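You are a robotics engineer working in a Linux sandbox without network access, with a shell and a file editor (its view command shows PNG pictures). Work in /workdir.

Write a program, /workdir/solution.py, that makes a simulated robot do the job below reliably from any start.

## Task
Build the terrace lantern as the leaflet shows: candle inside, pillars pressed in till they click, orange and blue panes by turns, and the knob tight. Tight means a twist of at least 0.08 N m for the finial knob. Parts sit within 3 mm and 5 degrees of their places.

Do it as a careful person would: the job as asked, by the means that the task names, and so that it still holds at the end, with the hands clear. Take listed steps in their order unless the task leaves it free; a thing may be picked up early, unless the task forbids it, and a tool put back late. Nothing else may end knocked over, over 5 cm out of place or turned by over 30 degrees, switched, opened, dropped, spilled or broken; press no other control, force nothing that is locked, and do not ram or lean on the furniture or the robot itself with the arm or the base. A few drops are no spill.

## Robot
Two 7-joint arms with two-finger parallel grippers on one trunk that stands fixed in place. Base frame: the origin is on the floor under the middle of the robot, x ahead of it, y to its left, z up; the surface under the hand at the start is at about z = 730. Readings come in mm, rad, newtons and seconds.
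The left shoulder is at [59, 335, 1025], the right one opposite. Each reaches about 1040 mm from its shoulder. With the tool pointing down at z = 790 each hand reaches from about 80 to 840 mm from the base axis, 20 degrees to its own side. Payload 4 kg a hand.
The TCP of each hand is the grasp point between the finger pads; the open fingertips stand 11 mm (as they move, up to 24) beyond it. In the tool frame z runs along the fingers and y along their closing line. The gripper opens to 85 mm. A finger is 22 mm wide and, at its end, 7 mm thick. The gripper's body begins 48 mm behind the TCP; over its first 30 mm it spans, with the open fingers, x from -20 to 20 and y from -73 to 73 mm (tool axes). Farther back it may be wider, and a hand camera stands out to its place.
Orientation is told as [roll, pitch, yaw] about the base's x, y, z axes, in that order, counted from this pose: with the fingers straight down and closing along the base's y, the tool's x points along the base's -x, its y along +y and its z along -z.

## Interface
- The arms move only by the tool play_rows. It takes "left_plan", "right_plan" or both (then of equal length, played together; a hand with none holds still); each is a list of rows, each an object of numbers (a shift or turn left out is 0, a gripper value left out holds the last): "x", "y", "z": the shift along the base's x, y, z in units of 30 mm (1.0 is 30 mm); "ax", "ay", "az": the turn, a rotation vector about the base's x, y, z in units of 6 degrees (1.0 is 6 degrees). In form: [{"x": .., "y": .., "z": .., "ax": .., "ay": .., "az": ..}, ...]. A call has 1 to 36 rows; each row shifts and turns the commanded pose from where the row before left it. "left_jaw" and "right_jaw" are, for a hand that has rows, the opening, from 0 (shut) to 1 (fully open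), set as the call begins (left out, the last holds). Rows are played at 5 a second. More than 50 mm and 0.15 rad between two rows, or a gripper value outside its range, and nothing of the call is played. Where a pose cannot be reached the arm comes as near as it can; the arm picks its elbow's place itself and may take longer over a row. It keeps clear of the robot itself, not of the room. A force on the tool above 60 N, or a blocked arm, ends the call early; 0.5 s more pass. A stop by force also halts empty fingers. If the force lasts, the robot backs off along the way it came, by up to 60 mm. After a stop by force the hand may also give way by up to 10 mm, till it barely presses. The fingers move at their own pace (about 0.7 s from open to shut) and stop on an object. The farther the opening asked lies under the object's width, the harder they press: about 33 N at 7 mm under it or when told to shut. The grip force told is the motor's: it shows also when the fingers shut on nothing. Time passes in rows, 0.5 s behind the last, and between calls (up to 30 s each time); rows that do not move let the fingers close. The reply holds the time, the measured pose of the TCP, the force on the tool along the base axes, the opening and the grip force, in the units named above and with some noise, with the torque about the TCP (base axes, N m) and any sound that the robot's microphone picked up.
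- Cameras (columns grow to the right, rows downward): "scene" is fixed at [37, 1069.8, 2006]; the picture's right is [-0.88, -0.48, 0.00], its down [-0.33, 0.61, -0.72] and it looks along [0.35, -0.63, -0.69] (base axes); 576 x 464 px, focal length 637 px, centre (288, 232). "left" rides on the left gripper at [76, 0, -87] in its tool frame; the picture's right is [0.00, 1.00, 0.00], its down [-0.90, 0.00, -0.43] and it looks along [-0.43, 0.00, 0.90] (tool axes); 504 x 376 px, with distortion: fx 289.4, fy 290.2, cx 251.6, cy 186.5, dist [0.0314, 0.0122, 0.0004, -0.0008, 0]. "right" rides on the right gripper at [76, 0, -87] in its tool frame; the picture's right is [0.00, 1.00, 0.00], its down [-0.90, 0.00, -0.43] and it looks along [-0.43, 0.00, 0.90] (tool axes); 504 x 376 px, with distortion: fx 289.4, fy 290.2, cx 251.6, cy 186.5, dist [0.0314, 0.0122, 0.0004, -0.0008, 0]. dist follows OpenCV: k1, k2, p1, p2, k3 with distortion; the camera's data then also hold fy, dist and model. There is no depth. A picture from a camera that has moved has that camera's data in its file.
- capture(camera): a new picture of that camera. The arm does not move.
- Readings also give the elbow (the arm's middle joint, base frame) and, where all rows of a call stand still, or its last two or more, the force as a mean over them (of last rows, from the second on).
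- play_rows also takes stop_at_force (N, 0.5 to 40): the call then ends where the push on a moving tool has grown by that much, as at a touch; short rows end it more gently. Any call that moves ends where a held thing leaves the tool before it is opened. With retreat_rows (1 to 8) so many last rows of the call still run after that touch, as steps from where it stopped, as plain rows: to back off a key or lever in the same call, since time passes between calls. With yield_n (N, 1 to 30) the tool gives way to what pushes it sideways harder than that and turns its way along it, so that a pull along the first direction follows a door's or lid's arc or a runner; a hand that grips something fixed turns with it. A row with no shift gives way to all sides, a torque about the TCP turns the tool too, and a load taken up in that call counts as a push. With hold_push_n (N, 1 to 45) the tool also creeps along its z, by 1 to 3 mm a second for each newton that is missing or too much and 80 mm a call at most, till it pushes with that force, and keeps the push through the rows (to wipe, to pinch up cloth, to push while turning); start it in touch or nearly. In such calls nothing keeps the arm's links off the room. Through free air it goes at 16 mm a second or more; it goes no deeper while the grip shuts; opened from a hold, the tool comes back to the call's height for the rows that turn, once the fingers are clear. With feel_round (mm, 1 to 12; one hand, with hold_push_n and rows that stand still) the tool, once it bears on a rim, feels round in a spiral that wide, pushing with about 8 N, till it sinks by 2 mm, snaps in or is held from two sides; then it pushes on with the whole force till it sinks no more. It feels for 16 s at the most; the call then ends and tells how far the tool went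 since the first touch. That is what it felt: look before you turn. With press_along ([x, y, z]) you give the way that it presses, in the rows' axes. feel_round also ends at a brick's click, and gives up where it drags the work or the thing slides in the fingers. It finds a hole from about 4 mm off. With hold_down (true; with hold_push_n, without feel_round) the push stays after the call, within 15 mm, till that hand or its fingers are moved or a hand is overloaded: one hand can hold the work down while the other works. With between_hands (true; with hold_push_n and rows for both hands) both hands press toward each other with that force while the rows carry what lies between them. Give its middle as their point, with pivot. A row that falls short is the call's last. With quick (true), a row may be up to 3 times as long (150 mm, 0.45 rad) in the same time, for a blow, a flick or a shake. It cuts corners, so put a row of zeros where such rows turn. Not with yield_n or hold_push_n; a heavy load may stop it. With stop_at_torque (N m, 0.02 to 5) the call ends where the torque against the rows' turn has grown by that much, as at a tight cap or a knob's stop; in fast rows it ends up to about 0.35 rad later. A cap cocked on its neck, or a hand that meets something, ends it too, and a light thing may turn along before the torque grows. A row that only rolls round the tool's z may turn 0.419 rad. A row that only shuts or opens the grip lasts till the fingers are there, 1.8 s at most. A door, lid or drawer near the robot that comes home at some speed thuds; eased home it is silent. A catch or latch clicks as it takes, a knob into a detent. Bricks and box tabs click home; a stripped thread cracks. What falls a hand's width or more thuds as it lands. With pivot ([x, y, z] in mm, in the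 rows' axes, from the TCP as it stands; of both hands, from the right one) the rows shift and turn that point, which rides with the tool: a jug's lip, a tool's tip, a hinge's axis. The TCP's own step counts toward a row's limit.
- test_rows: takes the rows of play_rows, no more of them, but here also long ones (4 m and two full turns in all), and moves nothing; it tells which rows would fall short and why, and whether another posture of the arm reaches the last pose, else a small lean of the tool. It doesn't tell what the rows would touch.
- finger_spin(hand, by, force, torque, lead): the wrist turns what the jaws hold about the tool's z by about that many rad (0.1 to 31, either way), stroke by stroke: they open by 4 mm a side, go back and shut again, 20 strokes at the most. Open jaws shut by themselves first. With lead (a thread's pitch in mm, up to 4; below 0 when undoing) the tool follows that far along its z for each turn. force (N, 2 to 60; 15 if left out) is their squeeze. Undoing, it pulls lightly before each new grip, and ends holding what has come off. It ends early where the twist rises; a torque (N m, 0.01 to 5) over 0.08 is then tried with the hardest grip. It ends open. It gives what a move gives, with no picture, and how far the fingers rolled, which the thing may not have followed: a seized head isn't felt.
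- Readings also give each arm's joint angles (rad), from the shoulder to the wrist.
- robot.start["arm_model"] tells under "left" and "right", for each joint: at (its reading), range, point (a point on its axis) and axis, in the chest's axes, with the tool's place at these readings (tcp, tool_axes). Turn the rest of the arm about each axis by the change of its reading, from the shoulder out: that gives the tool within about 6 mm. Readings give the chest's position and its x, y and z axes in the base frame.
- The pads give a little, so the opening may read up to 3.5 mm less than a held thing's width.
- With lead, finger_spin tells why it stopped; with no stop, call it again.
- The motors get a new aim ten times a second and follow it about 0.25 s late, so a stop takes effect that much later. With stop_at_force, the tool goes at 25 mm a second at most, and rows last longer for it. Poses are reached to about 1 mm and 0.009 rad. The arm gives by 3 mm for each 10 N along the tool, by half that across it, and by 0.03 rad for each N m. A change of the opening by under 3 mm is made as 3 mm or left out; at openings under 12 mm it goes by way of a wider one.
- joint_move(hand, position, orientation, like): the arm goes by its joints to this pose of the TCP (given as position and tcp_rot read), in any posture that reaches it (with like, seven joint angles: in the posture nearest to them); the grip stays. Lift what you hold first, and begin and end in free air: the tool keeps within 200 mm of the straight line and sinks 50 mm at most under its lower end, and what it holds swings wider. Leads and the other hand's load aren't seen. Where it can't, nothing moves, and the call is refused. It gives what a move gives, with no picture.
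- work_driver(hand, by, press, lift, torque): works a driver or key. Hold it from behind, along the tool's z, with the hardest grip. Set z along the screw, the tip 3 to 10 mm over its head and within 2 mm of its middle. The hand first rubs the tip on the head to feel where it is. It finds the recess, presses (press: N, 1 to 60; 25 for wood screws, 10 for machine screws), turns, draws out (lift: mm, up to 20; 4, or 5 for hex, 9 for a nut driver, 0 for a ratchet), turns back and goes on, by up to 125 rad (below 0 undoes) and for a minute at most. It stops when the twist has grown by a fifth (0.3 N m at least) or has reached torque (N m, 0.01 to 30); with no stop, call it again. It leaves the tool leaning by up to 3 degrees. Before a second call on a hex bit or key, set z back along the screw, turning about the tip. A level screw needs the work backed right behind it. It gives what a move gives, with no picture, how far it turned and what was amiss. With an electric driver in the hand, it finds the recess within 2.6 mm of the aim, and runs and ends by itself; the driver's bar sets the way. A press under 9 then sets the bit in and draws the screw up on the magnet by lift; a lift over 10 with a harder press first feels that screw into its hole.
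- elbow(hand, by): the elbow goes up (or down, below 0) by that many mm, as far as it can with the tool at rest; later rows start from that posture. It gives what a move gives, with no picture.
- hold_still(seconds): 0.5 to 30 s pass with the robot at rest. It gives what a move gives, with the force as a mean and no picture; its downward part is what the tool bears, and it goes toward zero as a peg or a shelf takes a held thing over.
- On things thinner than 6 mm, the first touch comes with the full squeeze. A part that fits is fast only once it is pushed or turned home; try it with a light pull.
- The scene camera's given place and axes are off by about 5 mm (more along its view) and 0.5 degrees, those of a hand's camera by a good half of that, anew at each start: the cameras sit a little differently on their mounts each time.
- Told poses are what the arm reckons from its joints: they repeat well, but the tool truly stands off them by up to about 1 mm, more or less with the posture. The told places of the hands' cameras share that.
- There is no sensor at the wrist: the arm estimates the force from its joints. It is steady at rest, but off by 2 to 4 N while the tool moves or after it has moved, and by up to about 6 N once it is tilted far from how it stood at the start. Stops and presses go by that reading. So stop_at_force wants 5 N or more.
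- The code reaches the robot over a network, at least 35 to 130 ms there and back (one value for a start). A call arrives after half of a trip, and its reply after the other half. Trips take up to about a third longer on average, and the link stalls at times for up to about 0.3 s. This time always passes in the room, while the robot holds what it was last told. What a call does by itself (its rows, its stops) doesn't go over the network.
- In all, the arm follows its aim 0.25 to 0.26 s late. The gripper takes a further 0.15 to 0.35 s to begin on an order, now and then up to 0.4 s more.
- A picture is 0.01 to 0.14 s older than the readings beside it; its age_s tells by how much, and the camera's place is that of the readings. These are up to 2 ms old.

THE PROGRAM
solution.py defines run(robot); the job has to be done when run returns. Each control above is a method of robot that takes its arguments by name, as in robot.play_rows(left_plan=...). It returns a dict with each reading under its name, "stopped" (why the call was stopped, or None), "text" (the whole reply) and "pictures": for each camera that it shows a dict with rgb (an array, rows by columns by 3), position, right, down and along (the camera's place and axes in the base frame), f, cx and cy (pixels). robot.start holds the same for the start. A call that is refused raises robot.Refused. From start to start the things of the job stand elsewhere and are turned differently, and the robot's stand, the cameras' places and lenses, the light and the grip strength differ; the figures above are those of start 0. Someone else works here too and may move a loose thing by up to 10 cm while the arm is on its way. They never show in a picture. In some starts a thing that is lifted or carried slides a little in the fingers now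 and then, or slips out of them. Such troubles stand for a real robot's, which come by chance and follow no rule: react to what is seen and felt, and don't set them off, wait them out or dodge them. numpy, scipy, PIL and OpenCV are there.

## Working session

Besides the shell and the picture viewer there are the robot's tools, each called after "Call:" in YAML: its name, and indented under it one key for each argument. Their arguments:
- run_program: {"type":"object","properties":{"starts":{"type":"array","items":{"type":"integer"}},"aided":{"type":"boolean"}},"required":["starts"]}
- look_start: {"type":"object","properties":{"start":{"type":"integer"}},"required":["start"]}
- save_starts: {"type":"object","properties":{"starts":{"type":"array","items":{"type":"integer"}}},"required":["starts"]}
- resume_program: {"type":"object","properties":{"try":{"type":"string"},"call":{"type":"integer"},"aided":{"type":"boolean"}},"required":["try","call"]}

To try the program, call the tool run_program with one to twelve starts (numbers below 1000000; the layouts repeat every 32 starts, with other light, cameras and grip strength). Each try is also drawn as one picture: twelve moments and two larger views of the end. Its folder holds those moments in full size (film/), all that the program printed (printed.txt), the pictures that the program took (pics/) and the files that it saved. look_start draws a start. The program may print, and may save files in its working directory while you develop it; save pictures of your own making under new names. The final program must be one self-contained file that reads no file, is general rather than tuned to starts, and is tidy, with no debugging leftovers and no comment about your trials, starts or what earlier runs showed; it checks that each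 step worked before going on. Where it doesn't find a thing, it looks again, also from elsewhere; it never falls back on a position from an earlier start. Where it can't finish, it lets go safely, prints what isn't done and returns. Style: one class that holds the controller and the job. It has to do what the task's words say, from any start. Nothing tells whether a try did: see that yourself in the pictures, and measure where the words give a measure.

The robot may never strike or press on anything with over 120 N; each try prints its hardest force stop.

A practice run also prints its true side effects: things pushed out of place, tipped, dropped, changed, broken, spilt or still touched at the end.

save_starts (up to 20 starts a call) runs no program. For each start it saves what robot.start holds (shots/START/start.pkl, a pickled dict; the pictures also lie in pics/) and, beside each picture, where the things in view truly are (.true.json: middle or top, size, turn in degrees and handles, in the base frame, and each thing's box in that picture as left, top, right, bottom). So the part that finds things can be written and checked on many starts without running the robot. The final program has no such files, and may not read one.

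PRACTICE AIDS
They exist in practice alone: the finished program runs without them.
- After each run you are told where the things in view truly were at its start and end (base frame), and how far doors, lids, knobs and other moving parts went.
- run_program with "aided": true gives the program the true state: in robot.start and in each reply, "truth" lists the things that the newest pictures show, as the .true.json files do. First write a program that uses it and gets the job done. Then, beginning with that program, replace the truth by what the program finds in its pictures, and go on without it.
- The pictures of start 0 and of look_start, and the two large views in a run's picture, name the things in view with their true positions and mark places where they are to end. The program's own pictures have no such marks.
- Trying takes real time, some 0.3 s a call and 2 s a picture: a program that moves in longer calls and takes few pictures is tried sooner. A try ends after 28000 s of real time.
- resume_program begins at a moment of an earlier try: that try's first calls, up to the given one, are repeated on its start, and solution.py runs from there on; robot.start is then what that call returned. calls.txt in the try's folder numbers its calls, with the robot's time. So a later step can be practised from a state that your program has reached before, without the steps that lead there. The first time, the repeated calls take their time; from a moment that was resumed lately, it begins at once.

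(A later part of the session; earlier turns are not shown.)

```bash
cd /workdir && cat dev/log.py dev/mk.sh dev/mkd.sh dev/dg.sh
```

```text
import pickle, time, sys, traceback
class Dev(Lantern):
    shots=[]; INHAND=False; DROP={}; FEEL=(); note=[]
    def say(s,*a): print('%.0f'%s.state['time'],*a,file=open('log.txt','a'),flush=True)
    def q(s): return 'q'+','.join('%.1f'%a for a in np.array(s.state[s.hand+'_joint angles'])[[0,1,2,4,5,6]])
    def unwind(s,a,h):
        s.say('  UNWIND',s.q()); super().unwind(a,h); s.say('  ->',s.q(),s.gap)
    def flip(s):
        q=s.q(); super().flip(); s.note.append('flip')
    def see(s):
        r=s.robot.capture(camera=s.hand); s.truth=r.get('truth'); shot=r['pictures'][s.hand]
        s.shots.append(dict(shot=dict(shot),hand=s.hand,pose=s.pose(),gap=s.gap,mount=s.mounts[s.hand].copy(),time=s.state['time'],truth=s.truth))
        return s.develop(s.hand,shot,s.pose(),s.gap)
    def things(s): return s.truth.get('things',[]) if isinstance(s.truth,dict) else s.truth or []
    def play(s,steps,opening=None,touching=False,**k):
        try: return super().play(steps,opening,touching,**k)
        finally:
            t=s.state['text']
            ex=[x[:110] for x in t.split('\n') if ('heard' in x and 'snap' not in x) or 'out of reach' in x or ('stopped' in x and 'stop_at_force' not in k and 'stop_at_torque' not in k)]
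            if 'stop_at_force' in k and s.state['stopped'] and 'force on the tool changed' not in t: ex.append(str(s.state['stopped'])[:110])
            if 'feel_round' in k: ex=[x[:400] for x in t.split('\n') if not x.startswith(('left_','right_','chest','time'))]
            if ex: s.say('    !',s.hand[0],s.pose()[0],ex)
    def measure(s,b):
        super().measure(b); b=s.bases[s.hand]; s.say('base',s.hand,b.place.round(1),'%.2f'%b.yaw,s.mounts[s.hand][:3].round(1))
    def survey(s):
        super().survey(); s.say('found',' '.join('%s(%.0f,%.0f,y%.0f,t%.0f,s%.2f)'%(p.kind[:4],*p.place[:2],p.yaw,p.tilt,p.score) for p in s.loose[12:]),''.join(p.kind[0] for p in s.loose[:12]),'%.2f'%min(p.score for p in s.loose[:12]))
    def seek(s,kind,near=None):
        s.say('  SEEK',kind,near,'#%d'%len(s.shots)); r=super().seek(kind,near); s.say('  FOUND',r.place.round(0),'y%.0f t%.0f s%.2f'%(r.yaw,r.tilt,r.score)); return r
    def inspect(s,p):
        old=p.part; r=super().inspect(p)
        s.note.append('#%d d%s s%.2f'%(len(s.shots)-1,(r.place-old.place)[:2].round(1),r.score) if r else '#%d UNSEEN'%(len(s.shots)-1))
        return r
    def take(s,p):
        h=p.held.copy(); s.note.append(s.q())
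        try: super().take(p)
        finally: s.note.append('held%s gap%.1f/%.0fN'%((p.held-h)[[0,2]].round(1),s.gap,s.state[s.hand+'_grip_force']))
    def lift(s,p):
        super().lift(p)
        n=s.DROP.get(p.part.kind)
        if n and not fallen(p.part):
            n=n.pop(0); b=s.bases['left'].place; s.note.append('INJECT')
            y=wrap(p.part.yaw+p.side)+n[3]; s.travel(at(b+[n[0],n[1],0],n[2]),turn(heading(y),n[4])@tool(y,p.lean),p.hang); s.grasp(p.grip.opening); s.play([STILL]*4); s.check(p)
    def aim_at(s,p):
        r=super().aim_at(p); s.mid=r; s.cur=p
        if p.goal.kind in('cowl','knob') and p.goal.rim: s.note.append('#%d under%s'%(len(s.shots)-1,(r.place-s.bases[s.hand].place)[:2].round(1)))
        return r
    def off(s):
        p=s.cur; now,R=s.pose(); return (now+R@p.held-placed(s.mid,p.grip.height*UP)).round(1)
    def inhand(s):
        s.see(); w=s.mid.place+s.off(); T=[t for t in s.things() if np.linalg.norm(t['centre']-w)<30 and s.cur.goal.kind.split()[-1] in t['name'].split()[-1]]
        s.note.append('true%s'%[((t['centre']-w).round(1).tolist(),t['tilt']) for t in T])
    def centre(s,place,axes,offset=np.zeros(3)):
        super().centre(place,axes,offset)
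        if s.INHAND and np.any(offset): s.inhand()
    def seat(s,p,b):
        s.note.append('at%s'%s.off())
        if p.goal.kind in s.FEEL: s.feel(p,b)
        return super().seat(p,b)
    def slide(s,p,*a):
        r=super().slide(p,*a); s.note.append('#%d SLIDE%.1f'%(len(s.shots)-1,-r[2]) if not a else '#%d %s%s'%(len(s.shots)-1,'FOOT' if p.grip.drop else 'KNOB',(r@frame(p.last[0],0)).round(1))); return r
    def stray(s,p,g):
        r=super().stray(p,g); s.note.append('#%d FOOT%.1f@%s'%(len(s.shots)-1,r,s.off()[:2])); return r
    def feel(s,p,b):
        s.note.append('RIM%s'%s.off()); r=super().feel(p,b); s.note.append('felt:%s'%r); return r
    def probe(s,p,b):
        s.note.append('RIM%s'%s.off()); t=s.state['time']; r=super().probe(p,b); s.note.append('probed:%s %.0fs'%(r,s.state['time']-t)); return r
    def lower(s,h,force=5.0,stride=4.0):
        r=super().lower(h,force,stride)
        if force>10: s.note.append('F%d:%.0f%s'%(force,s.state[s.hand+'_force'][2],'c'*s.clicked))
        return r
    def press(s,h):
        s.note.append('c'*s.clicked); return super().press(h)
    def release(s,p):
        s.note.append('end%s %s'%(s.off(),s.q())); super().release(p)
    def hand_over(s,p):
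        o=p.onward; s.note.append('HANDOVER %s%.0f/%.0f>%.0f/%.0f'%(o.hand[0],wrap(o.part.yaw+o.side),o.lean,wrap(o.last[0]),o.last[1])); super().hand_over(p)
    def landed(s,p,w):
        r=super().landed(p,w); s.note.append('LANDED:%s'%r); return r
    def recover(s,p):
        s.note.append('RECOVER gap%.1f at%s'%(s.gap,s.pose()[0].round(0))); super().recover(p)
    def carry(s,p):
        tag='%s%s%s %s%.0f/%.0f>%.0f/%.0f'%('' if p.goal.rim else '~',p.part.kind[:4],'E'*bool(p.grip.drop),p.hand[0],wrap(p.part.yaw+p.side),p.lean,wrap(p.last[0]),p.last[1]); s.note=[]
        try: super().carry(p)
        except (Trouble,Defeat) as e: s.say('TROUBLE',tag,*s.note,e); raise
        s.say(tag,*s.note)
    def wind(s,k,c,d):
        s.tw=[]; r=super().wind(k,c,d); s.winds+='!' if r[0]<30 else '#' if r[1]>.18 else '.'; print('%.0f %.2f %.2f %d'%(r[0],s.tw[0],s.tw[0]-s.tw[1],r[1]>.18),file=open('winds.txt','a')); return r
    def twist(s,c):
        r=super().twist(c); s.tw.append(r); return r
    def tighten(s):
        s.winds=''; h,l,a,b=s.stroke(s.fixed[-1]); n=len(s.shots)
        try: super().tighten()
        except (Trouble,Defeat) as e: s.say('TROUBLE',e); raise
        finally: s.say('TIGHTEN',h,l,round(a-b),'#%d'%n,s.winds)
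    def missing(s,g):
        if sys.exc_info()[0] and not isinstance(sys.exc_info()[1],(Trouble,Defeat)): s.say('TROUBLE BUG',traceback.format_exc())
        return super().missing(g)
    def run(s):
        t0=time.process_time()
        try: super().run()
        finally: s.say('END cpu %.0f'%(time.process_time()-t0)); pickle.dump(s.shots,open('shots.pkl','wb'))
def run(robot):
    Dev(robot).run()
#!/bin/bash
cd /workdir/dev; cat q0.py q1.py q2.py q3.py q4.py > ../solution.py; python -m py_compile ../solution.py
#!/bin/bash
cd /workdir/dev; cat q0.py q1.py q2.py q3.py q4.py log.py > ../solution.py; [ -n "$1" ] && sed -i 's/INHAND=False/INHAND=True/' ../solution.py; python -m py_compile ../solution.py
#!/bin/bash
# digest of a run's logs
for d in /workdir/runs/$1_start*; do echo "== $(basename $d)"; grep -E "TROUBLE|SEEK|FOOT|LANDED|FOUND|UNWIND|UNSEEN|HANDOVER|  ! |END|TIGHTEN|KNOB|felt:|probed:False|probed:True [1-9][0-9]|SLIDE([3-9]|[1-9][0-9])\." $d/log.txt | grep -v "row 1 (row 1" | sed -E 's/ q-?[0-9.,-]+//g; s/ true\[[^ ]* [^ ]* [^ ]* [0-9]+\)\]//; s/ held\[[^]]*\]//g; s/; the commanded pose is now the.*//; s/out of reach, approached as far as the arm can/OOR/; s/ .1 is at the.*//; s/..(left|right) joints allow[^"]*", .the (left|right) tool//; s/, .stopped in row 2.*//' | cut -c1-${2:-200}; done
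```

```bash
cd /workdir && cmp solution.py runs/039_start343/solution.py && cp solution.py dev/old/solution_039.py && dev/mkd.sh && cat dev/q3.py
```

```text
    # ------------------------------------------------------------------ planning

    def ceiling(self, hang, scene=None):
        """The height at which the TCP carries a load over everything."""
        return max((corners(part)[:, 2].max() for part in scene or self.loose + self.fixed), default=860) + 10 + hang

    @staticmethod
    def obstacles(parts):
        """Points on the surfaces of parts; the base is open in its middle."""
        mixes = np.array([(i, j, 16 - i - j) for i in range(17) for j in range(17 - i)]) / 16
        clouds = []
        for part in parts:
            points = np.vstack([(mixes @ piece[ConvexHull(piece).simplices]).reshape(-1, 3) for piece in part.pieces])
            points = points[np.unique(np.round(points / 3) @ [1, 1e3, 1e6], return_index=True)[1]]
            clouds.append(placed(part, points[np.hypot(*points[:, :2].T) > 47] if part.kind == "base" else points))
        return cKDTree(np.vstack(clouds))

    def arm(self, hand, place, axes):
        """From the shoulder to the wrist."""
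        return place - WRIST * axes[:, 2] - self.shoulders[hand]

    def strain(self, hand, place, yaw, lean, height, balls, obstacles):
        """How awkward a pose is, with the way up from it to a height; infinite if the hand cannot take it."""
        axes = tool(yaw, lean)
        arm = self.arm(hand, place, axes)
        spans = np.linalg.norm([arm, arm + max(height - place[2], 0) * UP], axis=1)
        twist = abs(wrap(yaw - bearing(arm)))
        if spans.min() < 290 or spans.max() > REACH or SIDES[hand] * arm[1] < -540:
            return np.inf
        if not (100 <= twist <= 160 if lean < -25 else twist <= 125):
            return np.inf
        centres = place + balls[:, :3] @ axes.T
        floor = np.where(balls[:, 3] > 14, centres[:, 2] - BOARD, np.inf)
        room = np.min(np.minimum(obstacles.query(centres, distance_upper_bound=60)[0], floor) - balls[:, 3])
        if room < 1:
            return np.inf
        droop = np.degrees(np.arccos((FOREARM ** 2 + spans[0] ** 2 - UPPER_ARM ** 2) / (2 * FOREARM * spans[0])))
        forearm = frame(bearing(arm), droop - np.degrees(np.arcsin(arm[2] / spans[0])))[:, 0]
        bend = np.degrees(np.arccos(np.clip(forearm @ axes[:, 2], -1, 1)))
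        return (0.3 * max(spans.max() - 695, 0) + 0.5 * max(22 - bend, 0) + max(bend - 95, 0) + 2 * max(8 - room, 0)
                + 0.05 * (abs(twist - 135) if lean < -25 else twist))

    @staticmethod
    def hold(plan, part, yaw, lean):
        """The pose in which the hand holds a part by the plan's grip."""
        axes = tool(yaw, lean)
        return placed(part, plan.grip.height * UP) - axes @ plan.held, axes

    def plan(self, part, goal, scene, hands=HANDS):
        """The easiest way to bring a part to a goal with one hand and grip, or None."""
        best, obstacles = None, self.obstacles(others(scene, part))
        period = 360 if goal.tilt or fallen(part) else goal.period or 15
        for hand, grip in product(hands, (FALLEN_GRIPS if fallen(part) else GRIPS)[part.kind]):
            if goal.rim and grip.play > 3:
                continue
            balls, point = self.body(grip.opening), placed(part, grip.height * UP)
            held = np.array([grip.inset - 11, 0, self.fingertip(grip.width) - grip.inset])
            hang = max(28, (1 if fallen(part) else 2) * np.vstack(part.pieces)[:, 2].max() + np.linalg.norm(held))
            way = SimpleNamespace(hand=hand, part=part, goal=goal, grip=grip, held=held, hang=hang, onward=None)
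            height, known = self.ceiling(hang, scene), {}

            def strain(thing, yaw, lean):
                key = id(thing), round(wrap(yaw)), round(lean)
                if key not in known:
                    place = self.hold(way, thing, yaw, lean)[0] + grip.drop * bool(thing.rim) * UP
                    known[key] = self.strain(hand, place, yaw, lean, height, balls, obstacles)
                return known[key]

            sides = grip.yaws or ((0, 180) if part.tilt else range(0, 360, 15))
            for side, lean in product(sides, (0, 6, 12, 16, 20, 25, 30, 35, 40, 45, 50, 55)):
                yaw, skew = part.yaw + side, wrap(side, 180) * fallen(part)
                last_lean = lean + (part.tilt - goal.tilt) * heading(side - skew)[0]
                leans = [(-105, 136)] if fallen(part) else [(-16, 31 if grip.drop else 51), (-46, -34)]
                if not any(low < last_lean < high for low, high in leans):
                    continue
                if skew and obstacles.query(point + (corners(part) - point) @ turn(UP, -skew))[0].min() < 3:
                    continue
                first = strain(part, yaw, lean) + 4 * (hand != self.hand) + 0.2 * abs(skew)
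                first += 40 * bool(grip.drop) + 25 * (grip.play > 3)
                first += 0.5 * abs(lean - grip.lean if goal.rim or fallen(part) else last_lean - 8)
                first += 15 * sum(hand == tried and abs(wrap(yaw - angle)) < 20 for tried, angle in part.failed)
                for last_yaw in goal.yaw + side - skew + np.arange(0, 360, period):
                    cost, least = first + 0.03 * abs(wrap(last_yaw - yaw, 180)), best.cost if best else np.inf
                    if cost < least and cost + strain(goal, last_yaw, last_lean) < least:
                        best = altered(way, cost=cost + strain(goal, last_yaw, last_lean), side=side, lean=lean,
                                       last=(last_yaw, last_lean))
        return best

    @staticmethod
    def easiest(plans):
        return min(filter(None, plans), key=lambda plan: plan.cost, default=None)

    def direct(self, part, goal, scene):
        """A plan that brings a part straight to its seat, or None. A propped part must be laid flat first."""
        return None if 0 < part.tilt < 60 else self.plan(part, goal, scene)

    def stopover(self, part, goal, now, then):
        """A plan that lays a part on a free place from which it can then be brought to its goal, or None."""
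        height, tilt = next(rest for rest in KIT[part.kind][3] if rest[1] or not fallen(part))
        yaws = range(0, 360, 30) if tilt else [part.yaw]
        then, fetch = others(then, part), self.relay if fallen(part) else self.plan
        obstacles = self.obstacles(others(now, part) + then)
        middle = self.bases["left"].place
        spots = [at(middle + [x, y, 0], BOARD + 10) for x in range(-125, 61, 15) for y in range(-165, 286, 15)]
        rooms = obstacles.query(spots)[0] - np.ptp(np.vstack(part.pieces)[:, 0]) / 2
        merit = np.minimum(rooms, 30) - 0.03 * np.array([apart(spot, part.place) + spot[0] for spot in spots])
        tried = []
        for index in np.argsort(-merit):
            if rooms[index] < 12 or len(tried) == 8 or any(apart(spots[index], spot) < 40 for spot in tried):
                continue
            tried.append(spots[index])
            rests = [altered(model(part.kind, at(spots[index], height), yaw, tilt), laid=True) for yaw in yaws]
            clear = [rest for rest in rests if obstacles.query(self.obstacles([rest]).data)[0].min() > 8]
            plans = sorted(filter(None, (self.plan(part, rest, now) for rest in clear)), key=lambda plan: plan.cost)
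            ways = ((onward.cost, plan) for plan in plans if (onward := fetch(plan.goal, goal, then)))
            if ways := list(islice(ways, 1 if fallen(part) else None)):
                return min(ways, key=lambda way: way[0])[1]
        return None

    def relay(self, part, goal, scene):
        """A plan in which one hand holds a fallen part upright and the other takes it from another side, or None."""
        plans, scene, ends = [], others(scene, part), [part] + [reverse(part)] * ("pane" in part.kind)
        places = [np.array([self.bases["left"].place[0] - back, 0, 1030]) for back in (80, 0)]
        shown = PILLAR_TOP if part.kind == "pillar" else part.pieces
        ball = rings((0.7, -0.7), (1, 0), (0.7, 0.7), sides=8)
        for (giver, taker), place, yaw, end in product(permutations(HANDS), places, range(20, 101, 20), ends):
            offered = altered(model(part.kind, place, -SIDES[giver] * yaw), pieces=shown)
            offered.slack[2] = 4
            plan = self.plan(end, offered, scene, [giver])
            if plan:
                tcp, axes = self.hold(plan, offered, *plan.last)
                pieces = [(centre + radius * ball) @ axes.T for *centre, radius in self.body(plan.grip.width)]
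                giving_hand = altered(offered, place=tcp, yaw=0, pieces=pieces)
                plan.onward = self.plan(offered, goal, scene + [giving_hand], [taker])
                if plan.onward and axes[:, 2] @ tool(offered.yaw + plan.onward.side, plan.onward.lean)[:, 2] < 0.55:
                    plans.append(altered(plan, cost=plan.cost + plan.onward.cost))
        return self.easiest(plans)

    def early_move(self, goal, before):
        """A plan that fetches a part from where the parts to be fitted before it would bar the way, or None."""
        part = next(part for part in self.loose if part.kind == goal.kind)
        if part.laid:
            return None
        then = [other for other in self.loose if all(other.kind != step.kind for step in before)] + self.fixed + before
        plan = self.direct(part, goal, then) or self.stopover(part, goal, then, then)
        return None if plan and plan.cost < 18 else self.stopover(part, goal, self.loose + self.fixed, then)

    def next_move(self, goals):
        """A plan that brings a part to the first of the goals that are left, or a step nearer to it, or None."""
        goal, scene = goals[0], self.loose + self.fixed
        parts = [part for part in self.loose if part.kind == goal.kind]
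        plan = None
        if sum(step.kind == "pillar" for step in goals) == 6 and goal.kind == "pillar":
            plan = self.early_move(goals[-2], goals[:-2]) or self.early_move(goals[-1], goals[:-1])
        for part in filter(fallen, parts):
            plan = plan or len(part.failed) < 2 and self.relay(part, goal, scene)
            plan = plan or self.stopover(part, goal, scene, scene) or self.relay(part, goal, scene)
        plan = plan or self.easiest(self.direct(part, goal, scene) for part in parts if not fallen(part))
        if not plan and goal.kind in ("cup", "candle", "roof", "cowl", "knob") and not fallen(parts[0]):
            plan = self.stopover(parts[0], goal, scene, scene)
        return plan

    def stroke(self, knob):
        """Hand, lean and first and last yaw of the longest stroke with which the knob can be turned."""
        for half, lean, hand in product((60, 45, 30), range(15, 41, 5), self.hands):
            middle = bearing(knob.place - self.shoulders[hand])
            span = np.linalg.norm(self.arm(hand, knob.place + 45 * UP, tool(middle + half, lean)))
            if span < REACH - 5 and lean <= 85 - half:
                return hand, lean, middle + half, middle - half
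        raise Defeat("the knob is out of reach")
```

Call:
run_program:
  starts: [343]
  aided: true

```text
start 343: the program ran to its end; ended at 927 s after 587 calls; force stops 0; side effects: none; picture: runs/040_start343/film.png
truly, at the start (base frame, mm): candle cup middle [506.0, 245.0, 750.0], turned 104.0 degrees; candle middle [722.0, 395.0, 770.0], turned -81.0 degrees; orange glass pane middle [589.0, 380.0, 797.0], turned 0.0 degrees; blue glass pane middle [589.0, 304.0, 797.0], turned 0.0 degrees; orange glass pane middle [589.0, 342.0, 797.0], turned 0.0 degrees; blue glass pane middle [589.0, 266.0, 797.0], turned 0.0 degrees; orange glass pane middle [589.0, 228.0, 797.0], turned 0.0 degrees; blue glass pane middle [589.0, 190.0, 797.0], turned 0.0 degrees; lantern roof middle [757.0, -146.0, 786.0], turned 18.0 degrees; copper cowl middle [521.0, 320.0, 749.0], turned 105.0 degrees; lantern pillar middle [564.0, -45.0, 799.0], turned -90.0 degrees; lantern pillar middle [564.0, -105.0, 799.0], turned -90.0 degrees; lantern pillar middle [564.0, -165.0, 799.0], turned -90.0 degrees; lantern pillar middle [624.0, -45.0, 799.0], turned -90.0 degrees; lantern pillar middle [624.0, -105.0, 799.0], turned -90.0 degrees; lantern pillar middle [624.0, -165.0, 799.0], turned -90.0 degrees
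truly, at the end (base frame, mm): lantern roof middle [694.0, 90.0, 888.0], turned 27.0 degrees; copper cowl middle [694.0, 89.0, 916.0], turned 87.0 degrees; lantern pillar middle [644.0, 119.0, 804.0], turned -91.0 degrees; finial knob middle [694.0, 90.0, 936.0], turned 42.0 degrees
```

```bash
cd /workdir && tail -8 runs/040_start343/log.txt | cut -c1-600; echo; sed -n 396,445p runs/040_start343/calls.txt | tr '\n' ';'; echo; grep -h "knob" runs/03[1-8]_*/log.txt | grep -v found | sed -E 's/ q-?[0-9.,-]+//g' | cut -c1-220 | head -60
```

```text
462 blue l0/20>-30/20 #30 d[-0.2 -0.1] s1.00 q0.4,0.4,0.1,0.1,0.5,-0.5 held[ 0.5 -0.3] gap2.8/15N at[ 0.1 -0.2 18.7] #31 SLIDE3.9 RIM[ 0.1 -0.2 18.7] probed:True 10s end[-0.6  0.2  3. ] q0.2,0.8,-0.1,0.0,0.7,0.2
487 blue l1/25>30/25 #32 d[0.1 0. ] s1.00 q0.3,0.4,0.2,0.0,0.3,-0.2 held[ 0.3 -0.1] gap2.8/16N at[ 0.  -0.1  0.2] end[ 0.  -0.1  0.2] q0.7,1.0,0.4,0.1,1.0,-1.1
543 blue l-0/20>-90/20 #33 d[-0.1 -0.4] s1.00 q0.0,0.4,-0.0,0.1,0.4,-0.1 held[ 0.8 -0.7] gap2.8/16N at[ 0.4 -0.1 16.1] #34 SLIDE2.1 RIM[ 0.4 -0.1 16.1] probed:True 33s end[-0.2  0.7 -0.4] q-0.0,0.9,-0.5,0.1,1.0,1.2
575 roof r19/20>30/20 #35 d[0.6 0.6] s1.00 q0.2,0.9,-0.1,0.0,0.8,0.1 held[-0.5  0.5] gap28.0/21N at[ 0.4  0.7 -0. ] end[ 0.4  0.7 -0. ] q0.6,1.0,-0.1,0.1,1.0,-0.1
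607 cowl l0/6>-15/6 #36 d[-0.1  0.5] s1.00 q-0.0,0.6,-0.1,0.1,0.6,-0.1 held[ 0.5 -0.3] gap42.3/21N #37 under[-0.   0.7] at[ 0.7 -0.1  0.3] end[ 0.7 -0.1  0.3] q0.3,0.9,-0.1,0.1,1.4,-0.2
640 knob l-30/50>135/-40 #38 d[-2.6  0.9] s0.98 q0.7,0.8,0.3,0.2,-0.8,-0.3 held[-0.3  0.1] gap23.5/21N flip #39 under[0.5 0.4] #40 KNOB[-0.6  0.5 -1.5] at[0.4 0.  1.7] #41 SLIDE1.1 end[0.4 0.  1.7] q0.0,0.6,-0.3,-0.5,0.4,-2.1 flip
922 TIGHTEN left 15 120 #42 ..................#!#!!!.
927 END cpu 22

396 625.5 s play_rows;397 625.5 s capture;398 626.5 s play_rows;399 629.6 s play_rows;400 630.7 s play_rows;401 631.7 s play_rows;402 631.8 s capture;403 633.2 s play_rows;404 635.0 s play_rows;405 635.1 s capture;406 636.3 s play_rows;407 637.2 s play_rows;408 640.3 s play_rows;409 643.7 s play_rows;410 643.8 s capture;411 645.3 s play_rows;412 647.4 s play_rows;413 648.6 s play_rows;414 649.4 s play_rows;415 652.9 s play_rows;416 653.7 s play_rows;417 654.8 s play_rows;418 657.3 s play_rows;419 658.3 s play_rows;420 659.5 s play_rows;421 660.2 s play_rows;422 663.8 s play_rows;423 664.5 s play_rows;424 666.1 s play_rows;425 668.8 s play_rows;426 669.8 s play_rows;427 670.9 s play_rows;428 671.7 s play_rows;429 675.3 s play_rows;430 676.0 s play_rows;431 677.2 s play_rows;432 680.0 s play_rows;433 681.0 s play_rows;434 682.4 s play_rows;435 683.1 s play_rows;436 686.7 s play_rows;437 687.4 s play_rows;438 688.6 s play_rows;439 691.7 s play_rows;440 692.6 s play_rows;441 693.8 s play_rows;442 694.6 s play_rows;443 698.1 s play_rows;444 698.9 s play_rows;445 700.1 s play_rows;
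574   SEEK knob [559.77312226 -81.24243043 757.        ] #38
580 knob r70/45>-120/-45 #37 UNSEEN
609 ~knob r-8/6>-90/6 #40 d[ 0.5 -0.4] s0.97 held[-0.   0.1] gap31.7/33N end[-0.1  0.9  0.2]
643 knob r0/50>-180/-40 #41 d[-1.7  7.1] s0.98 held[-0.1  0. ] gap24.1/33N flip #42 under[-0.2  0.4] #43 KNOB[ 1.1 -0.2 -0.3] at[ 0.2 -0.1  1.1] end[ 0.2 -0.1  1.1] flip
162 ~knob r73/0>150/0 #21 d[-0.1  1.5] s0.84 held[ 0.2 -0.4] gap23.5/33N end[-0.1  0.1 -0.2]
678 knob l-30/50>120/-40 #43 d[ 1.8 -1.3] s1.00 held[-0.5 -0.7] gap23.5/32N flip #44 under[ 0.9 -1.1] #45 KNOB[-1.2 -0.2  0.5] at[-0.3  0.8  0.4] end[-0.3  0.8  0.4] flip
147 ~knob l-82/12>60/12 #18 d[ 0.4 -0.3] s1.00 held[-0.  -0.9] gap31.9/25N end[ 0.3 -0.  -0. ]
651 knob l-30/50>135/-40 #43 d[-0.9  0.8] s1.00 held[-0.1  0.2] gap23.6/25N flip #44 under[0.4 0.1] #45 KNOB[ 1.3 -0.5 -0.3] at[ 0.6 -0.1  0.8] end[ 0.6 -0.1  0.8] flip
580 knob r76/50>-120/-40 #35 d[-1.3  0.9] s0.95 held[ 0.1 -0.4] gap23.5/35N flip #36 under[ 1.2 -0.2] #37 KNOB[ 0.4 -0.1  0.4] at[-0.4  0.5 -0. ] end[-0.4  0.5 -0. ] flip
583 ~knob r86/6>-90/6 #36 d[1.1 1. ] s1.00 held[0.2 0. ] gap31.6/41N end[0.  0.6 0.8]
617 knob r0/50>180/-40 #37 d[-0.8 -3. ] s1.00 held[-0.1  0.1] gap23.7/41N flip #38 under[-0.7  0.7] #39 KNOB[-2.   0.  -4.2] at[ 0.3 -0.2  0.2] end[ 0.3 -0.2  0.2] flip
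203 ~knob l93/0>-30/0 #28 d[-0.6  0.3] s0.96 held[0.3 0.2] gap23.5/29N end[-0.2  0.1 -0.2]
683 knob l-30/50>120/-40 #50 d[-0.9  2. ] s1.00 held[ 0.3 -0.1] gap23.5/29N flip #51 under[2.1 1.5] #52 KNOB[ 1.5 -0.4 -0.8] at[-0.2 -0.8  1.3] end[-0.2 -0.8  1.3] flip
590 knob l-9/50>-165/-40 #37 d[-0.6  0.4] s0.97 held[-0.1  0.4] gap23.5/29N flip #38 under[ 0.6 -1.1] #39 KNOB[ 1.3  0.7 -0.7] at[0.8 0.5 1.6] #40 SLIDE1.0 end[0.8 0.5 1.6] flip
590 knob r84/50>-120/-40 #43 d[-1.7 -0.6] s0.98 held[0.1 0.2] gap23.7/27N flip #44 under[1.2 1.4] #45 KNOB[-1.6  0.2  0.1] at[ 0.1 -0.7  0.8] end[ 0.1 -0.7  0.8] flip
575 knob l-32/50>135/-40 #38 d[-1.2 -1.2] s0.98 held[-0.3 -0.1] gap23.5/30N flip #39 under[1.2 0.7] #40 KNOB[-1.7 -0.3 -1.1] at[-0.2 -0.4  1.3] end[-0.2 -0.4  1.3] flip
595 knob r-5/50>180/-40 #37 d[0.7 2. ] s1.00 held[0.1 0.1] gap23.7/38N flip #38 under[1.2 0.2] #39 KNOB[ 1.1 -0.1  0.4] at[-0.  -0.1  0.4] end[-0.  -0.1  0.4] flip
168 ~knob l-80/12>-30/12 #21 d[-2.4 -0.4] s0.95 held[-0.4 -0.5] gap23.5/41N end[ 0.8 -0.1 -0.1]
671 knob r-30/50>165/-40 #48 d[2.  0.3] s0.98 held[-0.5 -0.3] gap23.5/41N flip #49 under[0.5 0.9] #50 KNOB[-1.8  0.2 -0.4] at[0.3 0.3 0.8] end[0.3 0.3 0.8] flip
195 ~knob l-131/6>-30/6 #19 d[0.7 0.4] s0.95 held[-0.1 -0.4] gap23.8/32N end[-0.5 -0.7  0.2]
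654 knob l-30/50>120/-40 #40 d[-0.3 -0.7] s0.98 held[0.4 0.4] gap23.8/32N flip #41 under[0.3 1.6] #42 KNOB[-0.4  0.2 -1.1] at[ 0.3 -0.6  0.8] end[ 0.3 -0.6  0.8] flip
621 ~knob l-17/6>-150/6 #39 d[-2.7  0.5] s0.97 held[-0.3 -0.2] gap31.9/30N end[ 0.3 -0.1 -0.1]
658 knob l-30/50>135/-40 #40 d[-2.1  2.1] s0.98 held[-0.3 -0.5] gap23.6/30N flip #41 under[-0.   0.4] #42 KNOB[ 0.  -0.1 -1.5] at[ 0.4 -0.7  2. ] #43 SLIDE1.4 end[ 0.4 -0.7  2. ] flip
689 knob r78/50>-105/-40 #36 d[-2.4  0.9] s0.95 held[0.  0.3] gap23.6/41N flip #37 under[0.6 1.6] #38 KNOB[-0.8 -0.1 -0.1] at[ 0.2 -0.3  0.9] end[ 0.2 -0.3  0.9] flip
664 knob l16/50>-165/-40 #47 d[-1.2  1.3] s0.97 held[-0.   0.4] gap23.8/29N flip #48 under[0.2 1.2] #49 KNOB[-0.3 -0.5  0.8] at[-0.  -1.3  0.2] end[-0.  -1.3  0.2] flip
601 knob r67/50>-120/-40 #38 d[-1.2 -0.8] s0.97 held[-0.4  0.3] gap23.6/21N flip #39 under[ 1.6 -0.8] #40 KNOB[-0.9 -0.2 -2. ] at[-0.3 -0.2  5.8] #41 SLIDE1.8 RIM[-0.3 -0.2  5.8] felt:True end[-3.8 -2.4  2. ] flip
150 ~knob r32/6>120/6 #19 d[ 0.4 -0.1] s0.98 held[0.1 0.4] gap23.5/25N end[-0.8 -0.2  0.2]
560 knob l-60/50>120/-40 #37 d[-1.4 -0.1] s0.97 held[-0.1 -0.2] gap23.5/25N flip #38 under[ 0.4 -0.5] #39 KNOB[-0.9  0.5 -0.7] at[0.2 0.3 0.9] end[0.2 0.3 0.9] flip
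154 ~knob l-150/0>-30/0 #18 d[-1.   0.9] s0.92 held[0.5 0.2] gap23.8/24N end[ 0.3  0.3 -0. ]
625 knob l-30/50>135/-40 #38 d[1.2 0.8] s0.97 held[ 0.2 -0.5] gap23.8/24N flip #39 under[0.4 1.3] #40 KNOB[-0.2 -0.4 -1.2] at[ 0.1 -1.3  1.4] end[ 0.1 -1.3  1.4] flip
163 ~knob l-143/6>-30/6 #18 d[-0.6  4.1] s0.95 held[ 0.4 -0.7] gap23.6/28N end[-0.   0.1  0.4]
599 knob l-30/50>135/-40 #36 d[-0.3  0.3] s0.98 held[0.2 0.2] gap23.6/28N flip #37 under[ 0.2 -0.5] #38 KNOB[ 0.3 -0.5 -0.7] at[0.4 0.6 1.8] #39 SLIDE1.2 end[0.4 0.6 1.8] flip
173 ~knob r98/6>150/6 #19 d[-0.  -0.6] s0.98 held[-0.2 -0.3] gap23.7/31N end[-0.2  1.  -0.1]
640 knob l-30/50>135/-40 #38 d[0.7 0.2] s1.00 held[-0.4 -0.2] gap23.7/31N flip #39 under[-0.3  0.8] #40 KNOB[ 0.4 -0.8 -1.5] at[ 0.1 -0.9  1.3] end[ 0.1 -0.9  1.3] flip
184 ~knob r-95/6>30/6 #19 d[-1.6  0.1] s0.93 held[-0.2  0.3] gap23.5/31N end[0.3 0.2 0.1]
612 knob r30/50>-120/-40 #38 d[-0.8 -1.3] s0.97 held[-0.5  0.1] gap23.5/31N flip #39 under[0.9 1.2] #40 KNOB[-1.2 -0.9 -1.1] at[ 0.2 -0.5  1.4] end[ 0.2 -0.5  1.4] flip
186 ~knob l-127/12>-30/12 #24 d[-2.   0.3] s0.97 held[-0.4 -1. ] gap23.5/25N end[-0.4  0.1  0. ]
651 knob r-30/50>165/-40 #41 d[0.2 0. ] s0.98 held[ 0.5 -0. ] gap23.5/25N flip #42 under[1.2 0.1] #43 KNOB[-0.1  0.1  0.8] at[-0.2  0.7  0.8] end[-0.2  0.7  0.8] flip
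668 knob r56/50>-120/-40 #44 d[-1.7  0.9] s0.97 held[-0.3  0.4] gap23.5/26N flip #45 under[0.5 2. ] #46 KNOB[-0.9  0.1  1.1] at[0.1 0.7 2.6] #47 SLIDE-1.3 RIM[0.1 0.7 2.6] felt:True end[-2.7 -2.8 -1. ] flip
162 ~knob r-67/12>60/12 #18 d[-0.   0.5] s0.71 held[-0.1 -0.6] gap31.6/29N end[-0.3  0.3 -0.1]
673 knob r-30/50>165/-40 #41 d[-1.4  0.2] s1.00 held[0.  0.4] gap23.6/29N flip #42 under[ 1.3 -0.3] #43 KNOB[0.4 0.5 0.7] at[-0.3  0.8  0.5] end[-0.3  0.8  0.5] flip
175 ~knob l1/12>-120/12 #19 d[-2.5  1.7] s0.88 held[-0.1 -0.5] gap32.0/25N end[0.9 0.1 0. ]
780   SEEK knob [ 568.18517805 -119.39753489  757.        ] #52
850 TROUBLE knob l-60/50>120/-40 #51 UNSEEN the knob is not to be seen
168 ~knob r139/0>30/0 #18 d[-2.3 -0.6] s0.97 held[0.2 0.5] gap31.9/28N end[-0.1  0.7  0.1]
662 knob r-30/50>165/-40 #39 d[0.6 5.1] s1.00 held[0.3 0.2] gap23.5/27N flip #40 under[ 1.1 -0.3] #41 KNOB[-1.5  0.3  0.5] at[ 0.3  0.4 -0.2] end[ 0.3  0.4 -0.2] flip
177 ~knob l-102/12>-90/12 #19 d[-0.3  1.9] s1.00 held[-0.2  0.1] gap31.9/39N end[ 0.2 -0.8  4.8]
633 knob r30/50>-120/-40 #37 d[-1.3 -1. ] s0.98 held[-0.5 -0.5] gap23.6/40N flip #38 under[0.2 0.8] #39 KNOB[-1.  -0.1 -0.6] at[ 0.6 -0.1  1.2] end[ 0.6 -0.1  1.2] flip
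567 knob l-29/50>135/-40 #36 d[ 0.2 -1.2] s1.00 held[-0.1  0.7] gap23.5/23N flip #37 under[1.6 1.3] #38 KNOB[ 0.9  0.2 -1.4] at[ 0.1 -1.2  1.8] #39 SLIDE1.3 end[ 0.1 -1.2  1.8] flip
157 ~knob r2/0>150/0 #18 d[-0.3  0.8] s0.97 held[0.2 0.1] gap23.6/34N end[-0.2 -0.2 -0.2]
604   SEEK knob [606.1  36.1 794.1] #42
610 TROUBLE knob l-30/50>135/-40 #40 d[-0.2 -0.5] s1.00 held[0.4 0.1] gap23.6/35N RECOVER gap11.5 at[606.  36. 794.] LANDED:False #41 UNSEEN stopped in row 5 (left hand): the held thing left the tool; the commanded pose 
640 knob l-37/50>135/-40 #44 d[ 0.3 -0.7] s1.00 held[0.3 0.1] gap23.6/34N flip #45 under[ 1.  -0.1] #46 KNOB[-0.6  0.1 -1.2] at[ 0.2 -0.2  1.1] end[ 0.2 -0.2  1.1] flip
563 knob r105/50>-120/-40 #36 d[-2.  -0.5] s0.95 held[0.2 0.9] gap23.7/31N flip #37 under[0.5 1.7] #38 KNOB[-0.6 -0.4  0.7] at[ 0.7 -0.9 -0.1] end[ 0.7 -0.9 -0.1] flip
610 ~knob r74/6>-90/6 #36 d[-0.5 -0.5] s0.98 held[ 0.4 -0.4] gap31.6/28N end[-0.3 -0.  -0.2]
645 knob r0/50>-180/-40 #37 d[-0.5  0.9] s1.00 held[-0.3  0.4] gap23.6/28N flip #38 under[0.6 1. ] #39 KNOB[-0.8 -0.6  0.3] at[-0.4 -0.1  0.4] end[-0.4 -0.1  0.4] flip
630 knob r119/50>-120/-40 #39 d[-2.5 -1.5] s0.98 held[ 0.2 -0. ] gap23.5/29N flip #40 under[0.9 1.1] #41 KNOB[-0.4  0.6  0.1] at[ 0.3 -0.2  1.3] end[ 0.3 -0.2  1.3] flip
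590 knob r105/50>-120/-40 #38 d[-1.3 -0.3] s0.95 held[-0.1 -0.1] gap23.7/27N flip #39 under[1. 0.] #40 KNOB[-1.1 -0.4  0.9] at[-0.4 -0.5 -0.5] end[-0.4 -0.5 -0.5] flip
673 knob r-5/50>-180/-40 #41 d[-0.7  2.2] s1.00 held[0.2 0. ] gap23.5/27N flip #42 under[1.  0.7] #43 KNOB[-0.6 -0.2  1.2] at[-0.7  0.7 -0.1] end[-0.7  0.7 -0.1] flip
```

```bash
cd /workdir && ls runs/039_start343/pics | head -50 | tr '\n' ' '; cat runs/039_start343/pics/462_right.json; echo; cat runs/039_start343/pics/456_right.json; echo; cat dev/h2.py; cat dev/reg.py | head -40
```

```text
000_left.json 000_left.png 000_right.json 000_right.png 000_scene.json 000_scene.png 007_left.json 007_left.png 009_left.json 009_left.png 011_left.json 011_left.png 014_left.json 014_left.png 016_left.json 016_left.png 018_left.json 018_left.png 021_left.json 021_left.png 023_left.json 023_left.png 027_right.json 027_right.png 030_right.json 030_right.png 032_right.json 032_right.png 034_right.json 034_right.png 037_right.json 037_right.png 039_right.json 039_right.png 042_right.json 042_right.png 044_right.json 044_right.png 049_left.json 049_left.png 070_left.json 070_left.png 091_left.json 091_left.png 113_right.json 113_right.png 129_right.json 129_right.png 154_left.json 154_left.png {"position": [566.8, 88.2, 1001.7], "right": [-0.0026, 1.0, 0.0061], "down": [0.4181, -0.0045, 0.9084], "along": [0.9084, 0.005, -0.4181], "f": 289.4, "cx": 251.6, "cy": 186.5, "fy": 290.2, "dist": [0.0314, 0.0122, 0.0004, -0.0008, 0], "model": "radial", "age_s": 0.048}
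{"position": [647.2, 89.0, 1101.0], "right": [-0.0008, -1.0, -0.0035], "down": [-0.9684, 0.0016, -0.2494], "along": [0.2494, 0.0032, -0.9684], "f": 289.4, "cx": 251.6, "cy": 186.5, "fy": 290.2, "dist": [0.0314, 0.0122, 0.0004, -0.0008, 0], "model": "radial", "age_s": 0.046}
from off import *
def sh(s,r='018'): return pickle.load(open(f'/workdir/runs/{r}_start{s}/shots.pkl','rb'))
def vw(L,S,i):
    d=S[i]
    for j in range(i):
        if S[j]['hand']==d['hand'] and j<16: L.develop(S[j]['hand'],S[j]['shot'],S[j]['pose'],S[j]['gap']) if j in(0,7,14) else 0
    L.mounts[d['hand']]=d['mount']; v=L.develop(d['hand'],d['shot'],d['pose'],d['gap'])
    s=d['shot']; v.rgb=cv2.undistort(s['rgb'],v.lens,np.array(s['dist'],float)); v.pose=d['pose']; v.gap=d['gap']; return v
def show(L,v,parts,k=3,box=None,m=None):
    im=v.rgb.copy() if m is None else (np.dstack([v.maps[m]*(0.4+0.6*v.free)]*3)*255).astype(np.uint8)
    im=cv2.resize(im,None,fx=k,fy=k,interpolation=cv2.INTER_CUBIC); M=L.projection(v); allp=[]
    for p,c in zip(parts,[(0,255,0),(255,0,255),(0,255,255),(255,255,0)]*9):
        P,_=L.outline(M,[placed(p,x) for x in p.pieces],4); uv=(L.project(M,P)+0.5)*k; allp.append(uv)
        for u in uv: cv2.circle(im,(int(u[0]),int(u[1])),1,c,-1)
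    c=np.vstack(allp).mean(0).astype(int); w,h=box or (150,220)
    im=cv2.copyMakeBorder(im,h,h,w,w,0); return im[c[1]:c[1]+2*h,c[0]:c[0]+2*w]
if __name__=='__main__':
    ims=[]
    for s,i,pl in((1,36,(589,242)),(109,40,(639,292)),(101,43,(589,292))):
        L=lantern(); v=vw(L,sh(s),i); g=model('orange pane',pl,90); 
        best=max((L.fit(model('orange pane',(pl[0],pl[1]+dy),90),[v],(8,5,3,2.5)) for dy in(-38,0,38)),key=lambda p:p.score-0.01*abs((p.place-v.pose[0])[1])); print(best.place,best.yaw,best.score)
        g=model('orange pane',(pl[0],best.place[1]),90)
        ims+=[show(L,v,[g,best],box=(110,220)),show(L,v,[g,best],m='orange',box=(110,220))]
    save('a.png',np.hstack(ims))
import sys; sys.argv=['x','v']
from h2 import *
from g11 import world,dry,tag
import re,io,contextlib
def P(p): return '%s %s %.2f %.2f %.3f'%(p.kind,p.place.round(2),p.yaw,p.tilt,p.score)
for s in (0,5,11,22,27):
    b=io.StringIO()
    with contextlib.redirect_stdout(b): dry(s)
    print(re.sub(r' \d+s ',' ',b.getvalue()),end='')
L=world(3)
for k,pl,y in (('pillar',[600,-20,750],40),('orange pane',[600,0,746.5],200),('candle',[600,30,760],100)):
    p=model(k,at(L.bases['left'].place+[-170,pl[1],0],pl[2]),y,90); L.loose=L.loose[:13]; g=[g for g in L.goals() if g.kind==k][0]; r=L.relay(p,g,L.loose+L.fixed+[p]); print(r and (tag(r),tag(r.onward)))
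for st in (283,281):
    S=sh(st,'035'); L=lantern(); V=[vw(L,S,i) for i in range(16)]
    base=L.search('base',V[:1])[0]; print(P(base)); L.bases={'left':base,'right':base}; print(L.lookouts('right'))
    L.hand='left'; m=L.mounts['left'].copy(); L.mounts['left']=np.zeros(6); print(P(L.calibrate(altered(base,yaw=wrap(base.yaw,60)),V[1:7])),L.mounts['left'].round(3)); L.mounts['left']=m
    W=[V[7],V[14],V[15]]
    for k in RACKS:
        r=L.search(k,W)[0]; print(P(r)); u=L.unpack(r,W); print([P(x) for x in u]); L.loose+=u
    for k in ('roof','cup','candle','cowl','knob'):
        f=L.spot(k,W); print([P(x) for x in f[:3]]); L.loose+=f[:1]
        if f: print(P(L.settle(f[:2],W)))
    print(P(L.settle([model('candle',np.array([600,0,760.]),30,90)],W)))
    if st==283:
        L.loose=[]; W=[vw(L,S,26),vw(L,S,27)]; f=L.spot('pillar',W[:1]); print(P(L.settle(f[:2],W)))
```

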